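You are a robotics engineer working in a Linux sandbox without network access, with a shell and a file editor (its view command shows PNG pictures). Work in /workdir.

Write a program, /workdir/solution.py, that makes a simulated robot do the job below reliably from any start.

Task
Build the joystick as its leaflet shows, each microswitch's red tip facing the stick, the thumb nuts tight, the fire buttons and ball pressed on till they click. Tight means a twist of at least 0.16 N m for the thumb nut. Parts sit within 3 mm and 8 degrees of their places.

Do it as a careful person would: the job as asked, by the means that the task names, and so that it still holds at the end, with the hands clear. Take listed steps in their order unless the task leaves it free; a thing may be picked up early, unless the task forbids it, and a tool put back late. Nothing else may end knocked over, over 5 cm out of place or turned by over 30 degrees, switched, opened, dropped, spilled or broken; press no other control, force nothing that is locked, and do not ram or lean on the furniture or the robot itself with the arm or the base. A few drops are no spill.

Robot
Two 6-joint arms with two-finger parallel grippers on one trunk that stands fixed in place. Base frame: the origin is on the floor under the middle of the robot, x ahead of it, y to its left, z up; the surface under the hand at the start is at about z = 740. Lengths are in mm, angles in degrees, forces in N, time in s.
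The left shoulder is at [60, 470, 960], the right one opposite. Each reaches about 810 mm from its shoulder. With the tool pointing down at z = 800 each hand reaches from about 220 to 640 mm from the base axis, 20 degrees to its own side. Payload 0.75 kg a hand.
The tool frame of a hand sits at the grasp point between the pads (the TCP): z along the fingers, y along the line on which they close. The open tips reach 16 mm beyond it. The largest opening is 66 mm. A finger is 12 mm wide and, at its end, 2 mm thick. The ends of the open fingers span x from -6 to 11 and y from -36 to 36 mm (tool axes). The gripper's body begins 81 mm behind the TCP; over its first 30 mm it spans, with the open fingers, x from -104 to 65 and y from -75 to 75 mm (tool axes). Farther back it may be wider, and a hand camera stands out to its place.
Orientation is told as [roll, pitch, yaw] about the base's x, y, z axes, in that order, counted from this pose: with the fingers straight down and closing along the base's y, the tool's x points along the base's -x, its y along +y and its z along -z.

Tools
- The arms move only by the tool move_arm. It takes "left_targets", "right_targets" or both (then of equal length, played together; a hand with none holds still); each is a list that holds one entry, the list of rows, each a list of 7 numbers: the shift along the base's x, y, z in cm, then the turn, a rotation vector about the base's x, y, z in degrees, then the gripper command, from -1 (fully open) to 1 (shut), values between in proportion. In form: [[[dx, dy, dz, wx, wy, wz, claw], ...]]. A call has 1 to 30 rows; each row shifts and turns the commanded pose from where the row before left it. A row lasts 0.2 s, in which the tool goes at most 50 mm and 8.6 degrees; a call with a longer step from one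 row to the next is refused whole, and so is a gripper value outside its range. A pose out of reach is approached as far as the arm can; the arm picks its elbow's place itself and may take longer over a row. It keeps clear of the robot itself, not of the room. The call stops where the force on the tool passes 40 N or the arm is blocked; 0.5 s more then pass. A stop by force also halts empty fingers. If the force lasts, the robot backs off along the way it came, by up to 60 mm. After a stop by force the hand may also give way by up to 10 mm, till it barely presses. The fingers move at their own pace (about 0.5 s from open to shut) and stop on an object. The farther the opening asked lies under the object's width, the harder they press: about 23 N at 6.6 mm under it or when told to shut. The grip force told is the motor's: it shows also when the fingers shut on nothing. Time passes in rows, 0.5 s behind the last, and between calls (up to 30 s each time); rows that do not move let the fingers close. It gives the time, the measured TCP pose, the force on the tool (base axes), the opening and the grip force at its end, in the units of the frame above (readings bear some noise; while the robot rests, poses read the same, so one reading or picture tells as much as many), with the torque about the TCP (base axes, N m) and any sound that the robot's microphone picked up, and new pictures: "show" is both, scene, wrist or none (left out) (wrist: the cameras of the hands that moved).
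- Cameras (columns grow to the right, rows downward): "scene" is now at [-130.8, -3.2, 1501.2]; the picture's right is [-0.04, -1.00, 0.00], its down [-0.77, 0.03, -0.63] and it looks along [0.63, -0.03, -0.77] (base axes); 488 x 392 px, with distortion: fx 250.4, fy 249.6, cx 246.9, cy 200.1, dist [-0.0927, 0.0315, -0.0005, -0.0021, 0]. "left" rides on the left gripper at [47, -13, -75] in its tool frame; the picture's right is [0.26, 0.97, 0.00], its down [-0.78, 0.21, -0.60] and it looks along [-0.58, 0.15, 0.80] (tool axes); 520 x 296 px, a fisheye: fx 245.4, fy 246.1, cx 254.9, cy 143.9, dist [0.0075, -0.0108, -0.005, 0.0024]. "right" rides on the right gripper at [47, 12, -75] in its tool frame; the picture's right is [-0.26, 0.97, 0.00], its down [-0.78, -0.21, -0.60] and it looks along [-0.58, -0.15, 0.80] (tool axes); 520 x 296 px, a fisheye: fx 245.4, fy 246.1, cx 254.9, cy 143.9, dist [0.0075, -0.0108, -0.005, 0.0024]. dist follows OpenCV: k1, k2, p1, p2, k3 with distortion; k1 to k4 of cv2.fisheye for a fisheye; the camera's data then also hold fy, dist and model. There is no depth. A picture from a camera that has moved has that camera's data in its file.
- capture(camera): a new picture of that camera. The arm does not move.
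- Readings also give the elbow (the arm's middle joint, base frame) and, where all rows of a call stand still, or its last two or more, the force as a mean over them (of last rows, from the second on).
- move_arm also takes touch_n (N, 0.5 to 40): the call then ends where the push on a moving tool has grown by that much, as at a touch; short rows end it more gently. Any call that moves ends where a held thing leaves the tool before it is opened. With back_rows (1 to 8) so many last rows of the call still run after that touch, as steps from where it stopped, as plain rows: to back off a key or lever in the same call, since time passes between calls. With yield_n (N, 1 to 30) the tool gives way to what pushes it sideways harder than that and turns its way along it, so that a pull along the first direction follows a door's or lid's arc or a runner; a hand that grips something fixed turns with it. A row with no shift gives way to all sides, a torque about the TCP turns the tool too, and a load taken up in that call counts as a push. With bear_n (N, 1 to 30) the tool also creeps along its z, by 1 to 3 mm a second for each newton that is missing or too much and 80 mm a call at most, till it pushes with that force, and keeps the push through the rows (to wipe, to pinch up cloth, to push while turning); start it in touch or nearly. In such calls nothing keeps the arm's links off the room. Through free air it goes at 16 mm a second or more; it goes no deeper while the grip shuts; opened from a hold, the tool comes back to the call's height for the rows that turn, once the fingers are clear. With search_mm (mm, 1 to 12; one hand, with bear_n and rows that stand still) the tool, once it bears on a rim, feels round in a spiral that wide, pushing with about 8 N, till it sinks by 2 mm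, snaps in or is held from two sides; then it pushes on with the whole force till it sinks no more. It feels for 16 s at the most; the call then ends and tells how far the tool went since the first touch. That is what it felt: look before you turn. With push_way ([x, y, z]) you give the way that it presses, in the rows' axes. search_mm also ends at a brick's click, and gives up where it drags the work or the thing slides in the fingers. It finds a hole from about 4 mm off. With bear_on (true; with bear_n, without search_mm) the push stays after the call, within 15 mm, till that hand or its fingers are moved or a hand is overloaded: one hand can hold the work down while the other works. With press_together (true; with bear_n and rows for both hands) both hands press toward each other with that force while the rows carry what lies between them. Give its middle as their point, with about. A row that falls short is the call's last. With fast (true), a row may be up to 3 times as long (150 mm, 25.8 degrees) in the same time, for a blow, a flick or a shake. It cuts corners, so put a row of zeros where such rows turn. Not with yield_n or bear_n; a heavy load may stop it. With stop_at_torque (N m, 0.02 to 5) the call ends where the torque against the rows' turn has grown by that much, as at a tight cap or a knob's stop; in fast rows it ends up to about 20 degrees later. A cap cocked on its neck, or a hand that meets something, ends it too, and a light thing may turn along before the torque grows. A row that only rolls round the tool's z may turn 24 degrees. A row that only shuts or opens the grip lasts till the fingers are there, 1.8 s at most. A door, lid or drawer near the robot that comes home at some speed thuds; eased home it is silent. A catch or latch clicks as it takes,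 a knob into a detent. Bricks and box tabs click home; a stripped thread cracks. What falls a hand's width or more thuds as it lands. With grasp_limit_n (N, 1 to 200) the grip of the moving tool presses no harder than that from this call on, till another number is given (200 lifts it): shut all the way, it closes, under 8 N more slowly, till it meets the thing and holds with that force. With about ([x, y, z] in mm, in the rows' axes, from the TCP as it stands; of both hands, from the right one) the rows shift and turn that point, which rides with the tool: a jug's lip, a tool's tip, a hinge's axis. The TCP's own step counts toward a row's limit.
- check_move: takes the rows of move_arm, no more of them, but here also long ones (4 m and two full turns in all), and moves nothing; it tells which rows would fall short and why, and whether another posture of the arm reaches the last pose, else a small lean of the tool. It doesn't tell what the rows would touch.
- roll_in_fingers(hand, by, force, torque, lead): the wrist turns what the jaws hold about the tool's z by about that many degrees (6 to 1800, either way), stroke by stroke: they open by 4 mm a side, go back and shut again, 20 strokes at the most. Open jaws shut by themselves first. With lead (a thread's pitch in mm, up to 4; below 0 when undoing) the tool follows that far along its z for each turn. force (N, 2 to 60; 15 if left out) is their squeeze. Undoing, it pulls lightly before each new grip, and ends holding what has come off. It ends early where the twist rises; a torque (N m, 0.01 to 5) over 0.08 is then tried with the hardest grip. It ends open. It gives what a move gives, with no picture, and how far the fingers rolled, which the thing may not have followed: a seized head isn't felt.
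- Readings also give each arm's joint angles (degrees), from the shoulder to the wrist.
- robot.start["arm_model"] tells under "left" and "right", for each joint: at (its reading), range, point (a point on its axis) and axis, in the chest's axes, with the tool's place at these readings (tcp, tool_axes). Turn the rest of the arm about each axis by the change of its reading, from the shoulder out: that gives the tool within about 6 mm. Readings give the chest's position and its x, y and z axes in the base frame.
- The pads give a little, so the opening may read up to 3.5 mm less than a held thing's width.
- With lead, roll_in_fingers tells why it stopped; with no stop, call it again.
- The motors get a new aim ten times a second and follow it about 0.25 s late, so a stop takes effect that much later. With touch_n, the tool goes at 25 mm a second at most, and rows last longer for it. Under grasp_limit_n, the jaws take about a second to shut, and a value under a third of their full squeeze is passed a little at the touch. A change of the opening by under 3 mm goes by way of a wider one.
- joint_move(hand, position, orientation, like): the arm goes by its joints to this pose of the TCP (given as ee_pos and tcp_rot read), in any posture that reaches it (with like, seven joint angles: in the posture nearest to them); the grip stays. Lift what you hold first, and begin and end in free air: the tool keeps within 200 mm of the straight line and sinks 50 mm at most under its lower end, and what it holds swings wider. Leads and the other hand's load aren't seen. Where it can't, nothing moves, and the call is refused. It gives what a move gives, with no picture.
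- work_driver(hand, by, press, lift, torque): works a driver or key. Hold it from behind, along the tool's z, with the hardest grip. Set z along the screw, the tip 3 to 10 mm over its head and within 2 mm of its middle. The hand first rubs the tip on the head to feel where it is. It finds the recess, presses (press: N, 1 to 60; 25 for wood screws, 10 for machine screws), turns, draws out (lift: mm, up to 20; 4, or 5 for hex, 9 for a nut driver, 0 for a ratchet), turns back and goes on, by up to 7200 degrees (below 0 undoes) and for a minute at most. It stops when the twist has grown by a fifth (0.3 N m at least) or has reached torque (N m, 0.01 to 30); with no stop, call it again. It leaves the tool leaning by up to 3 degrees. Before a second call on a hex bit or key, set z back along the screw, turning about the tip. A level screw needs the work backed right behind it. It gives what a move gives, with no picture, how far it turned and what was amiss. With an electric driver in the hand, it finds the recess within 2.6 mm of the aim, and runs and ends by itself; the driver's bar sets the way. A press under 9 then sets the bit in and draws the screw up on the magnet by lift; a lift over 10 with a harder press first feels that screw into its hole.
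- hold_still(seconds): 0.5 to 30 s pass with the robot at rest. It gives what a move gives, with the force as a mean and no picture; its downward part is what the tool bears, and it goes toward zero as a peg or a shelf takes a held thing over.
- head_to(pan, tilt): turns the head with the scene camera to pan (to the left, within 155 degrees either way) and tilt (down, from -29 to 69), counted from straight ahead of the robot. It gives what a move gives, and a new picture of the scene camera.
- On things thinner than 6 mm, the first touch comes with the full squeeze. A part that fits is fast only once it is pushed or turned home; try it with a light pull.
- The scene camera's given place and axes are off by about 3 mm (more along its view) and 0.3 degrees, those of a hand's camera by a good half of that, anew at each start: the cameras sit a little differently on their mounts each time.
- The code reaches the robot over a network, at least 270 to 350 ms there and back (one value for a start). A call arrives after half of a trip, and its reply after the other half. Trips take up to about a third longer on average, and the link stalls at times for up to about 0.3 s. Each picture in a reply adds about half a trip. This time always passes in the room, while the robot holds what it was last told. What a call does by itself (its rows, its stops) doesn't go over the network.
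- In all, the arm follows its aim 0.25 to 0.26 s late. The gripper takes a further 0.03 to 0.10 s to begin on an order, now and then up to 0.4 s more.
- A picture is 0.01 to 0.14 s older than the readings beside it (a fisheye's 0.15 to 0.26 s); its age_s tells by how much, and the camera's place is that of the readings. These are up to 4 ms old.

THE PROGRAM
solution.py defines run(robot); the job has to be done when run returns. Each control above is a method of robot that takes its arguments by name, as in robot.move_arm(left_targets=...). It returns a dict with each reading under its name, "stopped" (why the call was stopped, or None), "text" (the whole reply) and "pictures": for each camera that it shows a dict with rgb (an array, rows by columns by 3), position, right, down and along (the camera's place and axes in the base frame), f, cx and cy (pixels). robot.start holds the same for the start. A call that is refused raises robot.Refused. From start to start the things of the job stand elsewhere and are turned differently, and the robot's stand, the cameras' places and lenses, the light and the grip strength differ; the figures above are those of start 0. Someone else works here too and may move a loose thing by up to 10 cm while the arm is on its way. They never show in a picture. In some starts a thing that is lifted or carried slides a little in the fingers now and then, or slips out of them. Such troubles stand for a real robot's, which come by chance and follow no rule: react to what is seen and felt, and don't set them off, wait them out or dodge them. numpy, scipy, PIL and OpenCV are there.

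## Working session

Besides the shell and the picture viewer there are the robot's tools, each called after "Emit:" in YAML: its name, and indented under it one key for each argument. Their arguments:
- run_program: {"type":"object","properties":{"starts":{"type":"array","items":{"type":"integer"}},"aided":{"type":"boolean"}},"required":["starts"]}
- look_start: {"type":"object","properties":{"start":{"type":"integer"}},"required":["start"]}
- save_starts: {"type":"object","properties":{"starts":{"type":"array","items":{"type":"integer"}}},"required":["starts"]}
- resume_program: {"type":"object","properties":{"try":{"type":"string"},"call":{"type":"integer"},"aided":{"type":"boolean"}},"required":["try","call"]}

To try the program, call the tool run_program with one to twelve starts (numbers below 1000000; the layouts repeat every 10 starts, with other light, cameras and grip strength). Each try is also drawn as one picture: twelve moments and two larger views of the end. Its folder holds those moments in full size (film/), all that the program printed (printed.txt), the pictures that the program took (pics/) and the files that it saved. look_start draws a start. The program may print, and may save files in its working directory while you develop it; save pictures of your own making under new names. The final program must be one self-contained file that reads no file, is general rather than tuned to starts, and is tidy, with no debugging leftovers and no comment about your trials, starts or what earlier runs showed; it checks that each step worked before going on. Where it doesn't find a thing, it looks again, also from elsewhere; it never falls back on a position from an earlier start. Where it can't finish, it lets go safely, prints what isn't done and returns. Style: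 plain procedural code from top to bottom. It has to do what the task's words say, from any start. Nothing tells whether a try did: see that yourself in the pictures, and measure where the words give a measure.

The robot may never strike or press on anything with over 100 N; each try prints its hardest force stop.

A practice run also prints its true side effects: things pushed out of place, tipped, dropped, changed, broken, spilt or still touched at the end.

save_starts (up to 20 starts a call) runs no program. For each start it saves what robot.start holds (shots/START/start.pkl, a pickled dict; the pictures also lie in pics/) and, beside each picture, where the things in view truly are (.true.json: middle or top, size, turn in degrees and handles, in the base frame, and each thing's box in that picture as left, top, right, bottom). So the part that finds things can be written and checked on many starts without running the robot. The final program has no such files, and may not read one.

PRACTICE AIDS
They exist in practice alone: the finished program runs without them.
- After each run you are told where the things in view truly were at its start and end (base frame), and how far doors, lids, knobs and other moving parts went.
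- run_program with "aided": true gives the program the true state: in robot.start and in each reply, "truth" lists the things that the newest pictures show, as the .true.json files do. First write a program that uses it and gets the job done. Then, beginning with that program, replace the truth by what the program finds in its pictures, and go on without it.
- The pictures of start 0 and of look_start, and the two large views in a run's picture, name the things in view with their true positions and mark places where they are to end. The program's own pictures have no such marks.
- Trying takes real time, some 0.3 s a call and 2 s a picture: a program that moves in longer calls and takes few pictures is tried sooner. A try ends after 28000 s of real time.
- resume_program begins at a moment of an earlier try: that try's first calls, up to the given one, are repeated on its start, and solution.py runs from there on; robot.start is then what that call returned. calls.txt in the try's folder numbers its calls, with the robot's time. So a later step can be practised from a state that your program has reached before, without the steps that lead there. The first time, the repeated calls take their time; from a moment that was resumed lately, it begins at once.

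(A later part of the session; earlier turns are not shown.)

```bash
cd /workdir && cat src/h_take.py
```

```text
# ------------------------------------------------------------------------ finding, taking, laying down

LARGE = ("case", "cover", "gate")
GOOD_FIT = dict(case=0.62, cover=0.4, gate=0.5, shaft=0.4, nut=0.62, button=0.5, washer=0.55, bush=0.6, switch=0.62, ball=0.6)


def lying_height(kind):
    return TABLE + GATE_HEIGHT * (kind == "gate" and not now["gate taken"])


def candidates(kind, pic, blobs, near):
    """Guesses at a thing's pose from a picture's patches: the likely ones first, among those the nearest to a place."""
    eye, guesses = pic["pose"][:3, 3], []
    middle = lying_height(kind) + HULL[kind][:, 2].max() / 2

    def rank(blob):
        shunned = sum(norm(blob["at"] - place) < 30 for place in now["shunned"])
        return max(unlikeness(kind, blob), 5) + norm(blob["at"] - near) / 100 + 6 * shunned

    for blob in sorted(blobs, key=rank):
        at = blob["at"] - (blob["at"] - eye[:2]) * (middle - TABLE - 6) / (eye[2] - TABLE)
        taken = [distance(FOOTPRINT, apply(inv(known["case"]), (*at, TABLE + 5))) < 8] if "case" in known and kind != "case" else []
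        if unlikeness(kind, blob) < 30 and not any(taken + [norm(at - T[:2, 3]) < 15 for T in guesses]):
            guesses.append(flat(*at, lying_height(kind), blob["yaw"]))
    return guesses


def reach_to(hand, T):
    return norm(T[:2, 3] - arms[hand]["shoulder"][:2])


def nearest_hand(T):
    return min(HANDS, key=lambda hand: (bool(arms[hand]["held"]), reach_to(hand, T)))


def examine(hand, kind, guess, heading=None, sure=False):
    """Look at a place from close by. Gives the thing's pose if it lies there. Views of the case also calibrate the arm."""
    park(OTHER[hand])
    pic = look_at(hand, guess[:3, 3] + (45 if kind == "case" and is_built("shaft") else 10) * UP, 1.45 if kind in LARGE else 1.1, heading)
    if kind in ("case", "gate"):
        yaws = [turn + flip for turn in ((-4, 0, 4) if sure else range(-10, 11, 4)) for flip in ((0,) if sure or kind == "gate" else (0, 180))]
    else:
        yaws = [0] if kind in ROUND else range(0, 360, 5 if kind == "cover" else 12)
    solids, doubt = (assembly(), (10, 10, 10, 3, 3, 8)) if kind == "case" else (SOLIDS[kind], (8, 8, 0.5, 0.3, 0.3, 8))
    T, quality, information = locate(pic, solids, [guess @ flat(0, 0, 0, yaw) for yaw in yaws], 38, doubt)
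    if quality < GOOD_FIT["cover" if kind == "case" and is_built("cover") else kind]:
        return None
    if kind == "case" and not built:
        T = add_sighting(hand, pic, T, information, now["case moves"])
    if kind == "gate" and not now["gate taken"]:
        stand = SOLIDS["rest"] + moved(SOLIDS["shaft"], SHAFT_ON_REST) * (not now["shaft taken"])
        T = max(T @ TURNS["gate"], key=lambda M: fit(pic, stand, M, (1, 1, 1, 0.5, 0.5, 1), (3, 2), [(SOLIDS["gate"], T)])[1])
        known["rest"] = T
    trim_map(pic, T)
    return flat(*T[:2, 3], guess[2, 3], yaw_of(T))


def guesses_at(kind, near):
    """Places where a thing may lie: as the head sees the table, and then as the hands see it from above."""
    if kind == "case" and "case was" in now:
        near = now["case was"][:2, 3]
        turned = [flat(*near, TABLE, yaw_of(now["case was"]) + turn) for turn in range(-49, 50, 7)]
        T = locate(now["scene"], assembly(), turned, 130, (8, 8, 0.5, 0.3, 0.3, 8))[0]
        yield flat(*T[:2, 3], TABLE, yaw_of(T))
    yield from candidates(kind, now["scene"], now["blobs"], near)[:6]
    for place in sorted(itertools.product((330, 540), range(-280, 500, 180)), key=lambda place: norm(np.subtract(place, near))):
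        hand = nearest_hand(flat(*place))
        park(OTHER[hand])
        pic = look_at(hand, np.r_[place, TABLE], 2.2)
        yield from candidates(kind, pic, blobs_in(top_view(pic, np.subtract(place, 140), (280, 280), 2.0)), place)[:2]


def find(kind, near=(300, 0)):
    """The pose of a thing: the patches that look like it are examined in turn."""
    for guess in guesses_at(kind, near):
        T = examine(nearest_hand(guess), kind, guess)
        if T is not None:
            explain(apply(T, HULL[kind]))
            return T
    raise Trouble(f"no {kind} is to be seen")


def lose_case():
    now["case was"] = known.pop("case")
    raise Trouble("the case is not where it was")


def study_case(hand, turns):
    """Calibrate an arm by views of the case from several sides."""
    out = known["case"][:2, 3] - arms[hand]["shoulder"][:2]
    seen = 0
    for turn in turns:
        T = examine(hand, "case", known["case"], np.degrees(np.arctan2(out[1], out[0])) + turn, sure=True)
        if T is not None:
            known["case"], seen = T, seen + 1
    if seen < 2:
        lose_case()


def is_gripped(hand):
    way = arms[hand]["held"]["way"]
    return way["least"] < opening(hand) < way["opening"] - 3


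def check_grip(hand):
    if not is_gripped(hand):
        lose_thing(hand)


def grip(hand, kind, way, pose, lift):
    """Shut the fingers on a thing that has this pose in the tool frame, and lift it."""
    start = tool(hand)
    set_fingers(hand, 0)
    arms[hand]["held"] = dict(kind=kind, way=way, pose=pose, gripped=pose)
    if is_gripped(hand) and lift:
        glide(hand, raised(start, lift), pace=0.15)
    if not is_gripped(hand) or (lift and tool(hand)[2, 3] < start[2, 3] + lift / 3):
        if kind == "case" and is_gripped(hand):
            now["lifting range"] = reach_to(hand, start @ pose) - 15
        glide(hand, start, pace=0.15, free=False)
        let_go(hand, way["opening"])
        raise Trouble(f"the {kind} did not come up")


def find_flange(hand, way):
    """Narrow the fingers about a button's cap and set their tips on its flange, so that it cannot tip between them."""
    for _ in range(3):
        set_fingers(hand, way["width"] + 2)
        if opening(hand) < way["width"] + 4:
            break
        let_go(hand, way["opening"], 3)
    step_to(hand, swung(hand, joints(hand), 6.5), pace=0.1, free=False)


def take(plan, lift=22):
    """Check a thing's place from just above it, grip it and lift it."""
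    hand, kind, way, T = plan["hand"], plan["kind"], plan["way"], plan["at"]
    hover = 26 if kind in ("case", "ball") else 16
    view = raised(T @ plan["grip"], 54 if kind == "shaft" else hover + 12)
    view[:2, 3] += 1.6 * max(inv(plan["grip"])[0, 3] - 15, 0) * unit(view[:2, 0])   # the thing's foot is in the picture
    park(OTHER[hand])
    arms[hand]["claw"] = claw_for(way["opening"] + 14)
    travel(hand, solve(hand, view))
    solids = assembly() if kind == "case" else SOLIDS[kind]
    seen, quality, _ = locate(snap(hand), solids, [T], 12, (4, 4, 0.4, 0.3, 0.3, 4), bodies(kind))
    if quality < 0.7 * GOOD_FIT[kind]:
        known.pop("rest" if kind in ("shaft", "gate") else kind, None)
        raise Trouble(f"the {kind} is not where it was")
    by_cap = way is HOLDS["button"][0]
    goal = raised(flat(*seen[:3, 3], yaw_of(T if kind in ROUND else seen)) @ plan["grip"], 3.5 * by_cap)
    arms[hand]["claw"] = claw_for(way["opening"])
    glide(hand, raised(goal, hover))
    settle(hand, raised(goal, hover), 1.5, tries=2)
    glide(hand, raised(goal, 0.5), pace=0.2)
    settle(hand, goal, 1.0, tries=2)
    if norm(apply(tool(hand), TIP) - apply(goal, TIP)) > 5:
        raise Trouble(f"the fingers did not get down to the {kind}")
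    if by_cap:
        find_flange(hand, way)
        goal = raised(goal, apply(tool(hand), TIP)[2] - apply(goal, TIP)[2])
    missed = apply(inv(tool(hand)), apply(goal, TIP)) - TIP
    grip(hand, kind, way, frame(missed * (1, 0, 1)) @ inv(plan["grip"]), lift)
    now[kind + " taken"] = True


def see_held(hand, pic):
    """Correct the pose of the thing in the fingers by a picture. Unless it has plainly slid, it is near where it was gripped."""
    held = arms[hand]["held"]
    kind, others, pivot = held["kind"], bodies(held["kind"]), apply(inv(held["gripped"]), np.subtract(TIP, (0, 0, 4)))
    T, quality, shown = fit(pic, SOLIDS[kind], tool(hand) @ held["gripped"], (1.5, 1.5, 0.4, 0.7, 0.7, 1.5), (6, 4, 3, 2, 2), others, pivot)
    doubt = (3, 3, 2, 6, 6, 3) if kind in ("switch", "gate", "cover") else (3, 3, 0.5 if kind in ("shaft", "washer") else 2, 0.7, 0.7, 1)
    slid, better, _ = fit(pic, SOLIDS[kind], tool(hand) @ held["pose"], doubt, (10, 6, 4, 3, 2, 2), others, pivot)
    if shown.any() and max(quality, better) < 0.5 * GOOD_FIT[kind]:
        raise Trouble(f"the {kind} has slid in the fingers")
    if better > quality + 0.12:
        T, held["gripped"] = slid, inv(tool(hand)) @ slid
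    held["pose"] = inv(tool(hand)) @ T


def let_go(hand, width, rise=30):
    """Open the fingers and raise them. Fingers that open against something would take it along, and are eased first."""
    set_fingers(hand, width)
    arms[hand]["held"] = None
    goal = raised(tool(hand), rise)
    for _ in range(4):
        if opening(hand) < min(width, 65) - 2.5:
            set_fingers(hand, opening(hand) - 0.2)
            glide(hand, raised(tool(hand), 5), pace=0.1, free=False)
            set_fingers(hand, width)
    glide(hand, goal, pace=0.3)


def lay_down(hand, place):
    """Lay the held thing on the table."""
    held = arms[hand]["held"]
    travel(hand, solve(hand, raised(place, 15) @ inv(held["pose"])))
    check_grip(hand)
    goal = place @ inv(held["pose"])
    goal = raised(goal, max(0, TABLE + 1 - apply(goal, hand_points(held["way"]["opening"])[0])[:, 2].min()))
    glide(hand, raised(goal, -1), pace=0.1, free=False)
    let_go(hand, held["way"]["opening"])
```

```bash
cd /workdir && cat src/a_pose.py src/b_arm.py src/d_things.py
```

```text
"""Builds the joystick of the leaflet. Lengths are in mm, angles in degrees, poses 4 x 4 in the base frame."""
import itertools

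import cv2
import numpy as np
from scipy.optimize import least_squares
from scipy.spatial.transform import Rotation

TABLE = 740.0
HANDS = ("left", "right")
OTHER = dict(left="right", right="left")
UP = np.array([0.0, 0.0, 1.0])


class Trouble(Exception):
    """A step did not work."""


# ------------------------------------------------------------------------------------------ poses

def frame(shift=(0, 0, 0), turn=(0, 0, 0)):
    """The pose of a shift and a rotation vector."""
    T = np.eye(4)
    T[:3, :3] = cv2.Rodrigues(np.radians(np.array(turn, float)))[0]
    T[:3, 3] = shift
    return T


def flat(x, y, z=0.0, yaw=0.0):
    return frame((x, y, z), (0, 0, yaw))


def inv(T):
    out = np.eye(4)
    out[:3, :3] = T[:3, :3].T
    out[:3, 3] = -T[:3, :3].T @ T[:3, 3]
    return out


def apply(T, points):
    return np.asarray(points, float) @ T[:3, :3].T + T[:3, 3]


def turn_of(T):
    return Rotation.from_matrix(T[:3, :3]).as_rotvec(degrees=True)


def six(T):
    return np.r_[T[:3, 3], turn_of(T)]


def yaw_of(T):
    return np.degrees(np.arctan2(T[1, 0], T[0, 0]))


def tilt_of(T):
    return np.degrees(np.arccos(np.clip(T[2, 2], -1, 1)))


def raised(T, height):
    return flat(0, 0, height) @ T


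def wrap(angle):
    return (angle + 180) % 360 - 180


def norm(v):
    return float(np.linalg.norm(v))


def unit(v):
    return v / (np.linalg.norm(v, axis=-1, keepdims=True) + 1e-12)


# ------------------------------------------------------------------------------------------- arms
# An arm's six angles: heading, pitch of the upper arm, elbow bend, forearm roll, wrist bend, tool roll.

FRICTION = np.array([0.15, 1.3, 0.45, 0.14, 0.24, 0.19])   # how far a joint trails its command
SOFTNESS = np.array([0.3, 0.3, 0.15, 0.55, 0.55, 0.55])    # how far it gives way, degrees per N m
FINGERS_DOWN = np.diag([-1.0, 1.0, -1.0, 1.0])
TIP = (4.2, 0.0, 16.5)   # the middle between the fingertips, in the tool frame
arms = {}
now = {}


def spin(axis, angle):
    """Rotation matrices about one of the axes, for an array of angles."""
    c, s = np.cos(np.radians(angle)), np.sin(np.radians(angle))
    i, j = (axis + 1) % 3, (axis + 2) % 3
    R = np.zeros(np.shape(angle) + (3, 3))
    R[..., axis, axis], R[..., i, i], R[..., j, j], R[..., i, j], R[..., j, i] = 1, c, c, -s, s
    return R


def links(hand, q):
    """Elbow, wrist and tool pose at joint angles q (one set or many)."""
    arm, q = arms[hand], np.asarray(q, float)
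    upper = spin(2, q[..., 0]) @ spin(1, q[..., 1])
    fore = upper @ spin(1, q[..., 2])
    R = fore @ spin(0, q[..., 3]) @ spin(1, q[..., 4]) @ spin(0, q[..., 5]) @ spin(1, 90.0)
    elbow = arm["shoulder"] + arm["lengths"][0] * upper[..., 0]
    wrist = elbow + arm["lengths"][1] * fore[..., 0]
    T = np.zeros(q.shape[:-1] + (4, 4))
    T[..., :3, :3], T[..., :3, 3], T[..., 3, 3] = R, wrist + arm["lengths"][2] * R[..., 2], 1
    return elbow, wrist, T


def forward(hand, q):
    return links(hand, q)[2]


def solve(hand, T):
    """Joint angles for tool poses; the elbow's bend is negative where the arm is too short."""
    a, b, c = arms[hand]["lengths"]
    v = T[..., :3, 3] - c * T[..., :3, 2] - arms[hand]["shoulder"]
    span = np.linalg.norm(v, axis=-1)
    bend = np.arccos(np.clip((span**2 - a * a - b * b) / (2 * a * b), -1, 1))
    heading = np.degrees(np.arctan2(v[..., 1], v[..., 0]))
    pitch = np.degrees(-np.arcsin(v[..., 2] / span) - np.arctan2(b * np.sin(bend), a + b * np.cos(bend)))
    bend = np.degrees(bend)
    M = np.swapaxes(spin(2, heading) @ spin(1, pitch + bend), -1, -2) @ T[..., :3, :3] @ spin(1, -90.0)
    wrist = np.degrees([np.arctan2(M[..., 1, 0], -M[..., 2, 0]), np.arccos(np.clip(M[..., 0, 0], -1, 1)),
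                        np.arctan2(M[..., 0, 1], M[..., 0, 2])])
    return np.stack([heading, pitch, bend - np.maximum(span - a - b, 0), *wrist], -1)


def jacobian(hand, q, point=(0, 0, 0)):
    """Shift of a point that rides with the tool, and turn of the tool, per degree of each joint."""
    T = forward(hand, q + np.vstack([np.zeros(6), 0.01 * np.eye(6)]))
    return np.array([np.r_[apply(M, point) - apply(T[0], point), turn_of(M @ inv(T[0]))] for M in T[1:]]).T / 0.01


def read_pose(hand):
    T = frame(now["reply"][hand + "_ee_pos"])
    T[:3, :3] = Rotation.from_euler("xyz", now["reply"][hand + "_tcp_rot"], degrees=True).as_matrix()
    return T @ FINGERS_DOWN


def read_joints(hand):
    return solve(hand, read_pose(hand))


def joints(hand):
    """The true joint angles: the motors' readings plus their calibrated offsets."""
    return read_joints(hand) + arms[hand]["offset"]


def tool(hand):
    return forward(hand, joints(hand))


def opening(hand):
    return now["reply"][hand + "_gripper_width"]


def set_up_arm(hand):
    start = now["robot"].start
    model = start["arm_model"][hand]
    point = np.array(model["point"] + [model["tcp"]])[[1, 3, 5, 7]]
    arms[hand] = arm = dict(shoulder=point[0] + np.round(start["chest position"], -1), side=np.sign(point[0, 1]),
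                            lengths=np.linalg.norm(np.diff(point, axis=0), axis=1), offset=np.zeros(6), claw=-1.0, held=None)
    arm["causes"] = np.r_[5, 5, 0, 0, 2, FRICTION, np.zeros(6)]
    arm["doubt"] = np.diag(np.r_[np.zeros(6), 25, 25, 1, 1, 4, np.square(0.3 * FRICTION), np.full(6, 0.04)])
    lose_command(hand)
    limits = np.delete(np.array(model["range"]), 2, 0)
    zero = (arm["command"] - np.delete(model["at"], 2)) * [0, 1, 1, 0, 1, 0]
    arm["low"], arm["high"] = limits[:, 0] + zero, limits[:, 1] + zero
    arm["low"][2], arm["low"][4] = 12, 8


def slack(hand, q):
    """How many degrees each of the true joint angles keeps from its limits."""
    arm = arms[hand]
    reading = q - arm["offset"]
    return np.minimum(reading - arm["low"], arm["high"] - reading)


def call(name, **arguments):
    try:
        reply = getattr(now["robot"], name)(**arguments)
    except now["robot"].Refused as refusal:
        raise Trouble(f"the robot refused a call: {refusal}") from None
    now["reply"] = {**now["reply"], **reply}
    now["clicks"] += any(sound in str(reply.get("heard")) for sound in ("click", "snap"))
    return now["reply"]


def drive(hand, commands, pace=1.0, **options):
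    """Play commanded joint angles, in rows short enough for the arm. Tells whether they all ran."""
    arm = arms[hand]
    rows = []
    for q in np.clip(commands, arm["low"] - 3, arm["high"] - 0.2):
        longest = [12, 12, np.clip((min(q[2], arm["command"][2]) - 25) / 4, 1.5, 12), 12, 12, 12]
        for count in range(1 + int(np.abs((q - arm["command"]) / longest).max()), 400):
            T = forward(hand, np.linspace(arm["command"], q, count + 1))
            shift = np.diff(T[:, :3, 3], axis=0)
            turn = Rotation.from_matrix(T[1:, :3, :3] @ np.swapaxes(T[:-1, :3, :3], 1, 2)).as_rotvec(degrees=True)
            if np.linalg.norm(shift, axis=1).max() < 40 * pace and np.linalg.norm(turn, axis=1).max() < 8.4:
                break
        rows += np.c_[shift / 10, turn, np.full(count, arm["claw"])].tolist()
        arm["command"] = q
    for first in range(0, len(rows), 30):
        reply = call("move_arm", **{hand + "_targets": [rows[first:first + 30]]}, **options)
        if reply["stopped"] or "out of reach" in reply["text"]:
            lose_command(hand)
            if arm["held"] and "left the tool" in str(reply["stopped"]):
                lose_thing(hand)
            return False
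    return True


def lag_terms(hand, q, way):
    """How far each joint trails its command per unit of each cause: weights on the links, friction, drift."""
    here, there = (np.c_[elbow[:, 2], wrist[:, 2], 100 * T[:, 2, :3]] for elbow, wrist, T in (links(hand, [q]), links(hand, q + np.eye(6))))
    return np.c_[0.057 * SOFTNESS[:, None] * (there - here), np.diag(way), np.eye(6)]


def learn_lag(hand, way, travelled):
    """After a move through free air, refine the causes of lag and the commanded pose, as a Kalman filter does."""
    arm, q = arms[hand], read_joints(hand)
    per_offset = np.linalg.inv(jacobian(hand, q))
    per_offset[:, 3:] = per_offset[:, 3:] @ read_pose(hand)[:3, :3]
    H = np.c_[-per_offset, lag_terms(hand, q, way)]
    P = arm["doubt"] + np.diag(np.r_[np.zeros(17), 0.002 + 0.01 * np.minimum(travelled, 3)])
    gain = P @ H.T @ np.linalg.inv(H @ P @ H.T + np.diag(np.where(way, 0.1, 3 * FRICTION) ** 2))
    change = gain @ (arm["command"] - q - H[:, 6:] @ arm["causes"])
    arm["command"] = arm["command"] + per_offset @ change[:6]
    arm["causes"], arm["doubt"] = arm["causes"] + change[6:], P - gain @ H @ P


def lose_command(hand):
    """The robot has set its commanded pose anew, to about where the tool is."""
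    arms[hand]["command"] = read_joints(hand)
    arms[hand]["doubt"] += np.diag(np.r_[[64] * 3, [1] * 3, np.zeros(17)])


def lose_thing(hand):
    kind, arms[hand]["held"] = arms[hand]["held"]["kind"], None
    raise Trouble(f"the {kind} has slipped out of the fingers")


def step_to(hand, path, free=True, **options):
    """Go through true joint angles, each joint led by its lag."""
    arm = arms[hand]
    path = np.vstack([read_joints(hand), np.atleast_2d(path) - arm["offset"]])
    way, commands = np.zeros(6), []
    for before, q in zip(path, path[1:]):
        turns = np.where(np.abs(q - before) > 0.02, np.sign(q - before), way)
        led = [before] * bool(turns[1] != way[1] and np.abs(q - before).max() > 0.6)
        led += list(np.linspace(before, q, 2 + int(abs(q[2] - before[2]) / 15))[1:])
        commands += [angles + lag_terms(hand, angles, turns) @ arm["causes"] for angles in led]
        way = turns
    if not drive(hand, commands + commands[-1:], **options):
        return False
    if free:
        learn_lag(hand, way, np.ptp(path, axis=0))
    return True


def glide(hand, goal, **options):
    """Go to a tool pose along a straight line."""
    start = tool(hand)
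    change = six(inv(start) @ goal)
    count = 1 + int(norm(change[:3]) / 15)
    path = solve(hand, np.array([start @ frame(*np.split(change * k / count, 2)) for k in range(1, count + 1)]))
    path[:, 2] = np.maximum(path[:, 2], 8)
    return step_to(hand, path, **options)


def settle(hand, goal, within=0.6, point=TIP, tries=4):
    """Bring a point that rides with the tool to its place in the goal pose; the wrist makes the small amends."""
    for _ in range(tries):
        q = joints(hand)
        T = forward(hand, q)
        error = np.r_[apply(goal, point) - apply(T, point), turn_of(goal @ inv(T))]
        if norm(error[:2]) < within and abs(error[2]) < 0.4 + within and norm(error[3:]) < 0.6 + within:
            return True
        wanted = solve(hand, goal) - q
        free = np.abs(wanted) > [0.3, 0, 0.4, 0, 0, 0]
        free[1] = free[2] or abs(error[2]) > 0.7
        weight = np.array([1, 1, 1, 0.2, 0.2, 1])
        change = np.zeros(6)
        change[free] = np.linalg.lstsq(jacobian(hand, q, point)[:, free] * weight[:, None], error * weight, rcond=None)[0]
        step_to(hand, q + (wanted if np.abs(wanted).max() > 2 else change))
    return False


def claw_for(width):
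    return float(np.clip(1 - width / 33, -1, 1))


def set_fingers(hand, width):
    """Open or shut the fingers, with the arm at ease."""
    if arms[hand]["held"]:
        step_to(hand, joints(hand), free=False)
    arms[hand]["claw"] = claw_for(width)
    drive(hand, [arms[hand]["command"]])


# ---------------------------------------------------------------------------- the joystick's parts

STICK = -18.0   # the stick's place along the case, whose x axis points to the buttons' end
GATE_HEIGHT = 18.0   # the gate plate lies this high on the rest, which is described in the plate's frame
SHAFT_ON_REST = flat(0, 40, -10)


def case_solids():
    solids = [block(0, 0, 92, 55, 3, 40, BLACK, hole=(89.1, 52.1), corner=7), block(0, 0, 87, 50, 7.5, 8.5, SHINY, corner=3),
              block(0, 0, 89.2, 52.2, 4, 5, (26, 25, 26), weight=0), rod(STICK, 0, 13.25, 8.5, 13.2, CREAM, hole=10.6)]
    for quarter in range(4):
        (x, y, _), *pins = apply(flat(STICK, 0, 0, 90 * quarter), [(21.15, 6, 0), (15.5, -5, 0), (25.5, 17, 0)])
        solids.append(block(x, y, *np.roll((7.25, 14), quarter), 8.5, 20.1, CREAM))
        solids += [rod(x, y, 1.1, 20.1, 25.5, STEEL, weight=0.5) for x, y, _ in pins]
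    for end in (-1, 1):
        solids += [rod(STICK + 46 * end, 0, 4.35, 8.5, 31, CREAM), rod(STICK + 46 * end, 0, 2.1, 31, 38.8, STEEL, weight=0.5),
                   rod(79 * end, 0, 5.1, 8.5, 40, BLACK), rod(79 * end, 0, 2.5, 40, 51.2, STEEL, weight=0.5)]
    return solids


SOLIDS = dict(
    case=case_solids(),
    bush=[rod(0, 0, 10, 1, 11.5, BLUE, hole=4.55)],
    switch=[block(0, 0, 8.05, 14.05, 0, 10.05, GREY, corner=1.2), rod(-5, -11, 1.45, 9.1, 10.12, DARK), rod(5, 11, 1.45, 9.1, 10.12, DARK),
            block(-5.2, -6, 1.8, 1.8, 9.1, 10.12, RED), block(-9, -6, 1, 2.2, 3, 7, RED),
            block(-3.5, 18, 0.8, 4, 4.7, 5.3, BRASS, weight=0.3), block(3.5, 18, 0.8, 4, 4.7, 5.3, BRASS, weight=0.3)],
    shaft=[rod(0, 0, 4.1, 0, 11, SHINY, weight=0.3), rod(0, 0, 9, 11, 18, CREAM), rod(0, 0, 4.1, 18, 68, SHINY), rod(0, 0, 3.2, 68, 80, SHINY)],
    gate=[block(0, 0, 54.6, 15.2, 0, 6, YELLOW, hole=(6.6, 6.6), corner=3), rod(-46, 0, 2.75, 5, 6.02, DARK), rod(46, 0, 2.75, 5, 6.02, DARK)],
    rest=[block(0, 20, 62, 40, -18, -10, WOOD), rod(0, 40, 9, -10, 0.5, WOOD, weight=0),
          block(-35, 0, 4, 17, -10, 0, WOOD, weight=0), block(35, 0, 4, 17, -10, 0, WOOD, weight=0)],
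    cover=[block(18, 0, 92.2, 55.1, 0, 4.3, PLATE, corner=7), rod(0, 0, 21.8, 4.3, 14, BLACK, hole=8.85),
           rod(-61, 0, 3.3, 3, 4.32, DARK, weight=0.3), rod(97, 0, 3.3, 3, 4.32, DARK, weight=0.3),
           rod(62, -27, 17, 3, 4.32, BLACK, hole=12.2), rod(62, 27, 17, 3, 4.32, BLACK, hole=12.2)],
    nut=[rod(0, 0, 7, 0, 4.2, BRASS, weight=0), rod(0, 0, 11.7, 4.2, 14.9, BRASS, hole=2.8)],
    button=[rod(0, 0, 11.4, 0, 17.5, ORANGE), rod(0, 0, 14.6, 17.5, 21.7, ORANGE), rod(0, 0, 10.55, 21.7, 28.8, ORANGE)],
    washer=[rod(0, 0, 18, 0, 2.5, CREAM, hole=4.95), rod(0, 0, 8.7, 2.5, 11.7, CREAM, hole=4.95)],
    ball=[globe(16.9, 32, RED)],
)
ROUND = ("bush", "shaft", "nut", "button", "washer", "ball")

# The leaflet's steps. Turns are those that a part may have on its seat. Heights count from the seat: the part comes
# in at clear, meets what guides it at entry, is in below home, and is lowered to release. The fingers then open by gap.
ANY_TURN = range(0, 360, 15)
STEPS = {kind: dict(zip(("seats", "turns", "clear", "entry", "home", "release", "gap"), step)) for kind, step in dict(
    bush=([flat(STICK, 0, 8.5, 29)], range(0, 360, 90), 22, 4.7, 3.3, 0.8, 12),
    switch=([flat(STICK, 0, 0, 90 * k) @ flat(20.5, 6, 20.1) for k in range(4)], (0,), 20, 5.2, 2.0, 0, 3.2),
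    shaft=([flat(STICK, 0, 9)], ANY_TURN, 30, 11.5, 3.0, 0, 14),
    gate=([flat(STICK, 0, 31)], (0, 180), 66, 7.8, 3.2, 1.5, 8),
    cover=([flat(STICK, 0, 40)], (0,), 57, 11.2, 3.0, 0, 14),
    nut=([flat(-79, 0, 44), flat(79, 0, 44)], ANY_TURN, 22, 7.2, 6.3, 5, 18),
    button=([flat(44, -27, 26.5), flat(44, 27, 26.5)], ANY_TURN, 30, 17.5, 7, 0, 16),
    washer=([flat(STICK, 0, 54)], ANY_TURN, 47, 35, 4.0, 0, 16),
    ball=([flat(STICK, 0, 77)], ANY_TURN, 24, 12, 10, 0, 18),
).items()}


def moved(solids, T):
    """Solids as seen from a frame in which they stand at T, a pose turned by quarters."""
    out = [dict(s, at=apply(T, (*s["at"], 0))[:2], z=tuple(np.add(s["z"], T[2, 3]))) for s in solids]
    for s in out:
        if s["form"] == "block" and abs(T[0, 0]) < 0.5:
            s["half"] = s["half"][::-1]
        if s["form"] == "globe":
            s["middle"] = apply(T, s["middle"])
    return out


def hull_points(solids):
    """Points all over the outside of solids."""
    points = []
    for s in solids:
        for z in np.linspace(*s["z"], 7 if s["form"] == "globe" else 2 + int(np.ptp(s["z"]) / 20)):
            if s["form"] == "block":
                points += [(*(s["at"] + s["half"] * (u, v)), z) for u in np.linspace(-1, 1, 2 + int(s["half"][0] / 8))
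                           for v in np.linspace(-1, 1, 2 + int(s["half"][1] / 8))]
            else:
                radius = s["half"] if s["form"] == "rod" else np.sqrt(max(1, s["half"] ** 2 - (z - s["middle"][2]) ** 2))
                points += list(circle((*s["at"], z), radius, 5)[0])
    return np.array(points)


HULL = {kind: hull_points(solids) for kind, solids in SOLIDS.items()}


def distance(solids, points):
    """Roughly how far points lie outside of solids."""
    x, y, z = np.moveaxis(points, -1, 0)
    nearest = np.full(x.shape, np.inf)
    for s in solids:
        dx, dy = np.abs(x - s["at"][0]), np.abs(y - s["at"][1])
        if s["form"] == "block":
            side = np.maximum(dx - s["half"][0], dy - s["half"][1])
            hole = -np.inf if s["hole"] is None else np.minimum(s["hole"][0] - dx, s["hole"][1] - dy)
        else:
            side = np.hypot(dx, dy) - s["half"]
            hole = -np.inf if s["hole"] is None else s["hole"] - s["half"] - side
        nearest = np.minimum(nearest, np.maximum(np.maximum(side, hole), np.maximum(s["z"][0] - z, z - s["z"][1])))
    return nearest
```

```bash
cd /workdir && cat src/g_plan.py src/i_setup.py
```

```text
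# --------------------------------------------------------------------------------- choosing a grip

def hold(width, low, bite, lean, yaws=(0,), places=((0, 0),), rolls=(0,), play=6.0, give=4.5):
    """A way to hold a thing: its width there, the height of the fingertips, how far behind them the grip's middle lies,
    how far the hand may lean while it fits the part (below 0: for carrying only), the room beside each open finger,
    and how far under the width the opening may read."""
    return dict(width=width, low=low, bite=bite, lean=lean, yaws=yaws, places=places, rolls=rolls,
                opening=width + 2 * play, least=width - give)


HOLDS = dict(
    case=[hold(3, 17, 12, -1, (0, 180), ((0, 53.5), (0, -53.5)), (0, -9, 9, -18, 18), play=7, give=2.7)],
    bush=[hold(19.5, 8.3, 1.7, 0), hold(20, 3, 4, -1)],
    switch=[hold(16, 2.5, 3.5, 0, (90, 270), ((0, 3),)),
            hold(16, 2, 4, -1, (90, 270, 70, 110, 250, 290), ((0, 1),), (0, -8, 8), play=10),
            hold(35, 2, 4, -1, (0, 180, 20, 160, 200, 340), ((0, 3.5),), play=8, give=9),
            hold(16, 2, 4, -1, (50, 130, 230, 310), ((0, 1),), play=15)],
    shaft=[hold(8.3, 24, 5, 48)],
    gate=[hold(30, -0.5, 3, 32, rolls=(0, -9, 9, -18, 18)),
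          hold(30, -0.5, 3, -1, (0, -20, 20), ((-46, 0), (46, 0), (-20, 0), (20, 0)), (0, -9, 9, -18, 18), play=9)],
    cover=[hold(43, 5.5, 4, 40, range(0, 360, 15))],
    nut=[hold(24, 5, 4.5, 0, places=((-3.6, 0),)), hold(24, 5, 4.5, -1)],
    button=[hold(21.2, 21.7, 4, 8), hold(29, 13, 7, -1)],
    washer=[hold(17.2, 4, 3.5, 24)],
    ball=[hold(35, 6.5, 8, 16)],
)
LEANS = (-44, *range(-40, 41, 8), 44, 48, 52, 56)   # above 0, the hand's camera is on the low side and looks ahead
TURNS = {kind: np.array([flat(0, 0, 0, yaw) for yaw in range(0, 360, 15 if kind in ROUND else 180 if kind == "gate" else 360)])
         for kind in HOLDS}


def pick_options(hand, kind, T, way):
    """The grips of a way to hold a thing: each as a tool pose in the thing's frame, with the turned pose of the thing
    at which it is taken best, the cost of that, and the hand's lean."""
    grips, extra, leans = [], [], []
    for place, yaw, lean, roll in itertools.product(way["places"], way["yaws"], LEANS, way["rolls"]):
        G = flat(0, 0, 0, yaw) @ frame(turn=(0, -lean, 0)) @ frame(turn=(roll, 0, 0)) @ FINGERS_DOWN
        G[:3, 3] = np.r_[place, 0] - apply(G, np.array(TIP) - (0, 0, way["bite"]))
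        tips = apply(G, [(x, y * (way["opening"] / 2 + 2), TIP[2]) for x in (-1.1, 9.5) for y in (0, -1, 1)])[:, 2]
        G[2, 3] += max(way["low"] - tips[[0, 3]].min(), TABLE + 1 - T[2, 3] - tips.min())
        grips.append(G)
        leans.append(max(-lean, 2 * lean if kind == "shaft" else lean))   # the shaft's foot stays in the picture
        extra.append((lean / 22) ** 2 + (roll / 9) ** 2 + 0.7 * HOLDS[kind].index(way) +
                     (abs(np.cos(np.radians(yaw))) if kind == "cover" else 1.5 * (yaw % 90 > 0)))
    turned = T @ TURNS[kind]
    costs = pose_costs(hand, turned[:, None] @ grips, way["opening"], 7, 1, kind, np.array(extra))
    return np.array(grips), turned[costs.argmin(0)], costs.min(0), np.array(leans)


def free_seats(kind):
    return np.array([seat for seat in STEPS[kind]["seats"] if all(other != kind or norm((seat - T)[:3, 3]) > 1 for other, T in built)])


def fitters(kind):
    """The hands that may fit a part. A stretched arm would cock a button in its hole."""
    return [min(HANDS, key=lambda hand: reach_to(hand, known["case"] @ STEPS[kind]["seats"][0]))] if kind == "button" else HANDS


def seat_costs(hand, kind, seats, grips, extra=0.0):
    """The seats with all their turns, and the costs of fitting a part there with each grip."""
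    turned = np.array([seat @ flat(0, 0, 0, yaw) for seat in seats for yaw in STEPS[kind]["turns"]])
    poses = known["case"] @ flat(0, 0, STEPS[kind]["release"]) @ turned[:, None] @ grips
    if is_built("cover"):
        extra = extra + 1.5 * np.abs(poses[..., :3, 0] @ known["case"][:3, 0])   # the boss stays in the camera's view
    if kind == "nut":
        extra = extra + np.maximum(solve(hand, poses)[..., 5] + 50, 0) / 40   # the wrist has room for a stroke
    return turned, pose_costs(hand, poses, HOLDS[kind][0]["width"] + 1, 1.5, -2, kind, extra)


def plan_direct(kind, T, seats):
    """The cheapest way to take a part so that it can go straight to one of the seats."""
    plans, way = [], HOLDS[kind][0]
    for hand in fitters(kind):
        grips, turned, costs, leans = pick_options(hand, kind, T, way)
        total = seat_costs(hand, kind, seats, grips, np.where(leans <= way["lean"], costs, np.inf))[1].min(0)
        best = total.argmin()
        plans.append(dict(cost=total[best], hand=hand, kind=kind, way=way, at=turned[best], grip=grips[best]))
    return min(plans, key=lambda plan: plan["cost"])


def upright_cost(hand, places):
    """The cost of the posture with the fingers straight down at places."""
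    poses = np.tile(FINGERS_DOWN, (len(places), 1, 1))
    poses[:, :3, 3] = places
    return posture_cost(hand, solve(hand, poses) * [1, 1, 1, 1, 1, 0])


def free_places(kind, seats=(), reserved=()):
    """Poses at which a thing can be laid down, and how ill they suit a new, upright grip on it for one of the seats."""
    grid = np.mgrid[260:600:15, -300:301:15, TABLE + 4:TABLE + 5].reshape(3, -1).T
    cost = np.min([upright_cost(hand, grid) + (upright_cost(hand, (known["case"] @ seats)[:, :3, 3]).min(initial=8) if len(seats) else 0)
                   for hand in fitters(kind)], 0)
    room = room_at(grid, kind)
    for T in [*reserved, *[known["case"]] * (kind != "case")]:
        room = np.minimum(room, distance(FOOTPRINT, apply(inv(T), grid)) - 28)
    size = np.abs(HULL[kind][:, :2]).max(0).min()
    cost = np.where(room > size + 20, np.minimum(cost, 30) + (np.maximum(size + 45 - room, 0) / 12) ** 2, np.inf)
    best = [i for i in np.argsort(cost)[:300] if np.isfinite(cost[i])]
    poses = np.array([flat(*grid[i, :2], TABLE, yaw) for i in best for yaw in range(0, 360, 20)]).reshape(-1, 4, 4)
    outline = HULL[kind][cv2.convexHull(HULL[kind][:, :2].astype(np.float32), returnPoints=False)[:, 0]]
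    outline = np.vstack([segment(a, b, 12)[0] for a, b in zip(outline, np.roll(outline, 1, 0))]) * (1, 1, 0) + (0, 0, 4)
    return poses, np.repeat(cost[best], 18) + np.where(room_at(spread(poses, outline), kind).min(-1, initial=99) > 15, 0, np.inf)


def plan_move(kind, T, places, place_costs, hands=HANDS, within=np.inf):
    """The cheapest way to take a thing, with the hand within a distance of its shoulder, and lay it at one of several poses."""
    plans = [dict(cost=np.inf)]
    for hand, way in itertools.product(hands, HOLDS[kind] if len(places) else ()):
        grips, turned, costs, _ = pick_options(hand, kind, T, way)
        costs[np.linalg.norm(spread(turned @ grips, [(0, 0, -80)])[:, 0, :2] - arms[hand]["shoulder"][:2], axis=1) > within] = np.inf
        best = np.argsort(costs)[:16]
        extra = costs[best] + (place_costs + np.linalg.norm(places[:, :2, 3] - T[:2, 3], axis=1) / 300)[:, None]
        total = pose_costs(hand, places[:, None] @ grips[best], way["opening"], 10, 3, kind, extra)
        place, i = np.unravel_index(total.argmin(), total.shape)
        plans.append(dict(cost=total.min(), hand=hand, kind=kind, way=way, at=turned[best[i]], grip=grips[best[i]], to=places[place]))
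    return min(plans, key=lambda plan: plan["cost"])


# Places for the case where both hands reach it from straight above, and how much each is disliked.
STATIONS = [(flat(280 + dx, -15 + dy, TABLE, yaw + turn) @ flat(-STICK, 0), (dx / 15) ** 2 + (dy / 15) ** 2 + (turn / 15) ** 2 + 3 * (yaw > 0))
            for dx in (0, -8) for dy in (0, -12, 15) for yaw in (-90, 90) for turn in (0, -12, 12)]
FOOTPRINT = [block(0, 0, 92, 55, 0, 40, BLACK)]
LIFTING_RANGE = 562.0   # with the case or the hand farther from its shoulder, an arm is too weak to lift the case


# ------------------------------------------------------------------------------------- getting ready

def wake_up(robot):
    """Learn the arms, and where the cameras truly sit on the hands."""
    now.update({"robot": robot, "reply": robot.start, "case moves": 0, "clicks": 0, "shunned": [], "lifting range": LIFTING_RANGE,
                "gate taken": False, "shaft taken": False, "unchecked": None})
    for hand in HANDS:
        set_up_arm(hand)
        develop(hand)
    read_table()
    for hand in HANDS:
        travel(hand, solve(hand, flat(340, 230 * arms[hand]["side"], 890) @ FINGERS_DOWN))
        wide = snap(hand)
        set_fingers(hand, 26)
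        fit_mount(hand, [wide, snap(hand)])
        park(hand)
    call("head_to", pan=0, tilt=52)


def get_bearings():
    """Map the table, and find the case and the parts rest anew if they are not where they were."""
    survey()
    if "case" not in known:
        now["case moves"] += 1
        known["case"] = find("case")
        if not sightings[1:]:
            nearest = nearest_hand(known["case"])
            study_case(nearest, (60, -60))
            study_case(OTHER[nearest], (70, -70, 0))
        survey()
    if "rest" not in known and not now["gate taken"]:
        find("gate")
        survey()
    if "case" not in known:
        raise Trouble("the case is not where it was")


def clutter_near(poses, margin, solids=FOOTPRINT):
    """The clutter that lies within a margin of the case, or of other solids, at any of these poses."""
    cells = np.c_[np.argwhere(now["clutter"]) * now["view"]["cell"] + now["view"]["corner"], np.full(now["clutter"].sum(), TABLE + 5)]
    cells = cells[np.linalg.norm(cells - poses[0][:3, 3], axis=1) < 350]
    cells = cells[np.min([distance(solids, apply(inv(T), cells)) for T in poses], 0) < margin]
    return cells[:, :2] if len(cells) > 20 else cells[:0, :2]


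def shift(kind, T, reserved=(), depth=0):
    """Carry a part to a free place, or else a neighbour that is in the hand's way. Gives the part's pose."""
    plan = plan_move(kind, T, *free_places(kind, free_seats(kind), reserved))
    if np.isfinite(plan["cost"]):
        take(plan)
        lay_down(plan["hand"], plan["to"])
        return plan["to"]
    back = unit(arms[nearest_hand(T)]["shoulder"][:2] - T[:2, 3])
    for margin in (35, 55, 80):
        cells = clutter_near([flat(*length * back) @ T for length in (20, 50, 80)], margin, SOLIDS["bush"])
        if len(cells) and depth < 2:
            survey()
            clear_away(cells, [T, *reserved], depth + 1)
            return T
    now["shunned"].append(T[:2, 3])
    raise Trouble(f"there is no way to move the {kind}")


def clear_away(cells, reserved, depth=0):
    """Move the part that lies on some cells of the map to a free place."""
    def doubt(pair):
        blob, kind = pair
        return unlikeness(kind, blob) + max(np.linalg.norm(cells - blob["at"], axis=1).min() - 110 * (kind == "cover"), 0) + 8 * (kind == "cover")

    kinds = [kind for kind in LOOKS if kind not in ("case", "gate") and len(free_seats(kind))]
    for blob, kind in sorted(itertools.product(now["blobs"], kinds), key=doubt)[:3]:
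        for guess in candidates(kind, now["scene"], [blob], blob["at"]):
            T = examine(nearest_hand(guess), kind, guess)
            if T is not None:
                explain(apply(T, HULL[kind]))
                shift(kind, T, reserved, depth)
                return
    raise Trouble("something unknown lies in the way")


def drags():
    """Straight ways over the table that bring the case nearer to a shoulder, so that it can be lifted: cost, hand and poses."""
    for hand, angle in itertools.product(HANDS, range(0, 360, 10)):
        poses = [flat(*length * spin(2, angle)[:2, 0]) @ known["case"] for length in range(0, 200, 12)]
        ends = [i for i, T in enumerate(poses) if reach_to(hand, T) < min(now["lifting range"], reach_to(hand, poses[0]) - 10) - 35]
        if ends:
            poses = poses[:ends[0] + 1]
            things = bodies("case") + [(KEEP_OUT, np.eye(4))]
            room = min(distance(solids, apply(inv(at) @ T, HULL["case"])).min() for solids, at in things for T in poses[1:])
            cells = len(clutter_near(poses, 8))
            yield len(poses) / 6 + (cells > 0) * 3 + cells / 120 + 50 * (room < 8), hand, poses


def plan_drag(cost, hand, poses):
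    """The best grip for dragging the case through poses."""
    way = HOLDS["case"][0]
    grips, turned, costs, _ = pick_options(hand, "case", poses[0], way)
    best = np.argsort(costs)[:40]
    total = pose_costs(hand, np.array(poses)[:, None] @ grips[best], way["opening"], 10, 3, "case", costs[best]).max(0)
    i = best[total.argmin()]
    return dict(cost=cost + total.min() / 3, hand=hand, kind="case", way=way, at=turned[i], grip=grips[i], poses=poses)


def drag_case(plan):
    hand = plan["hand"]
    take(plan, lift=0)
    glide(hand, flat(*(plan["poses"][-1] - known.pop("case"))[:2, 3], 1) @ tool(hand), pace=0.12, free=False)
    let_go(hand, plan["way"]["opening"], 45)


def bring_case():
    """One move toward having the case where both hands reach it: clear its way, drag it or carry it. Tells whether it is there."""
    get_bearings()
    stations, costs = (np.array(column) for column in zip(*STATIONS))
    if min(max(norm((T - known["case"])[:2, 3]), abs(wrap(yaw_of(T) - yaw_of(known["case"])))) for T in stations) < (45 if built else 11):
        return True
    in_the_way = [clutter_near([T], 36) for T in stations]
    costs = costs + [4 * (len(cells) > 0) + len(cells) / 120 for cells in in_the_way]
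    best, free = costs.argmin(), np.array([len(cells) == 0 for cells in in_the_way])
    lifters = [hand for hand in HANDS if reach_to(hand, known["case"]) < now["lifting range"]]
    plan = plan_move("case", known["case"], stations[free], costs[free], lifters, now["lifting range"])
    if free[best] and np.isfinite(plan["cost"]):
        take(plan)
        lay_down(plan["hand"], plan["to"])
        known["case"] = plan["to"]
        now["case moves"] += 1
        return False
    drag = min((plan_drag(*way) for way in sorted(drags(), key=lambda way: way[0])[:8]), key=lambda plan: plan["cost"])
    poses = drag["poses"]
    on_the_way = clutter_near(poses, 8 if np.isfinite(drag["cost"]) else 70)
    if not free[best]:
        clear_away(in_the_way[best], [stations[best], *poses * (reach_to(drag["hand"], poses[0]) > now["lifting range"] - 55)])
    elif len(on_the_way):
        clear_away(on_the_way, [*poses, stations[best]])
    elif np.isfinite(drag["cost"]):
        drag_case(drag)
    else:
        raise Trouble("there is no way to move the case")
    return False


def get_ready():
    """Have the case where both hands reach it, and calibrate them there."""
    if not bring_case():
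        return False
    for hand in HANDS:
        study_case(hand, (-90, 0, 90, 160))
    return True
```

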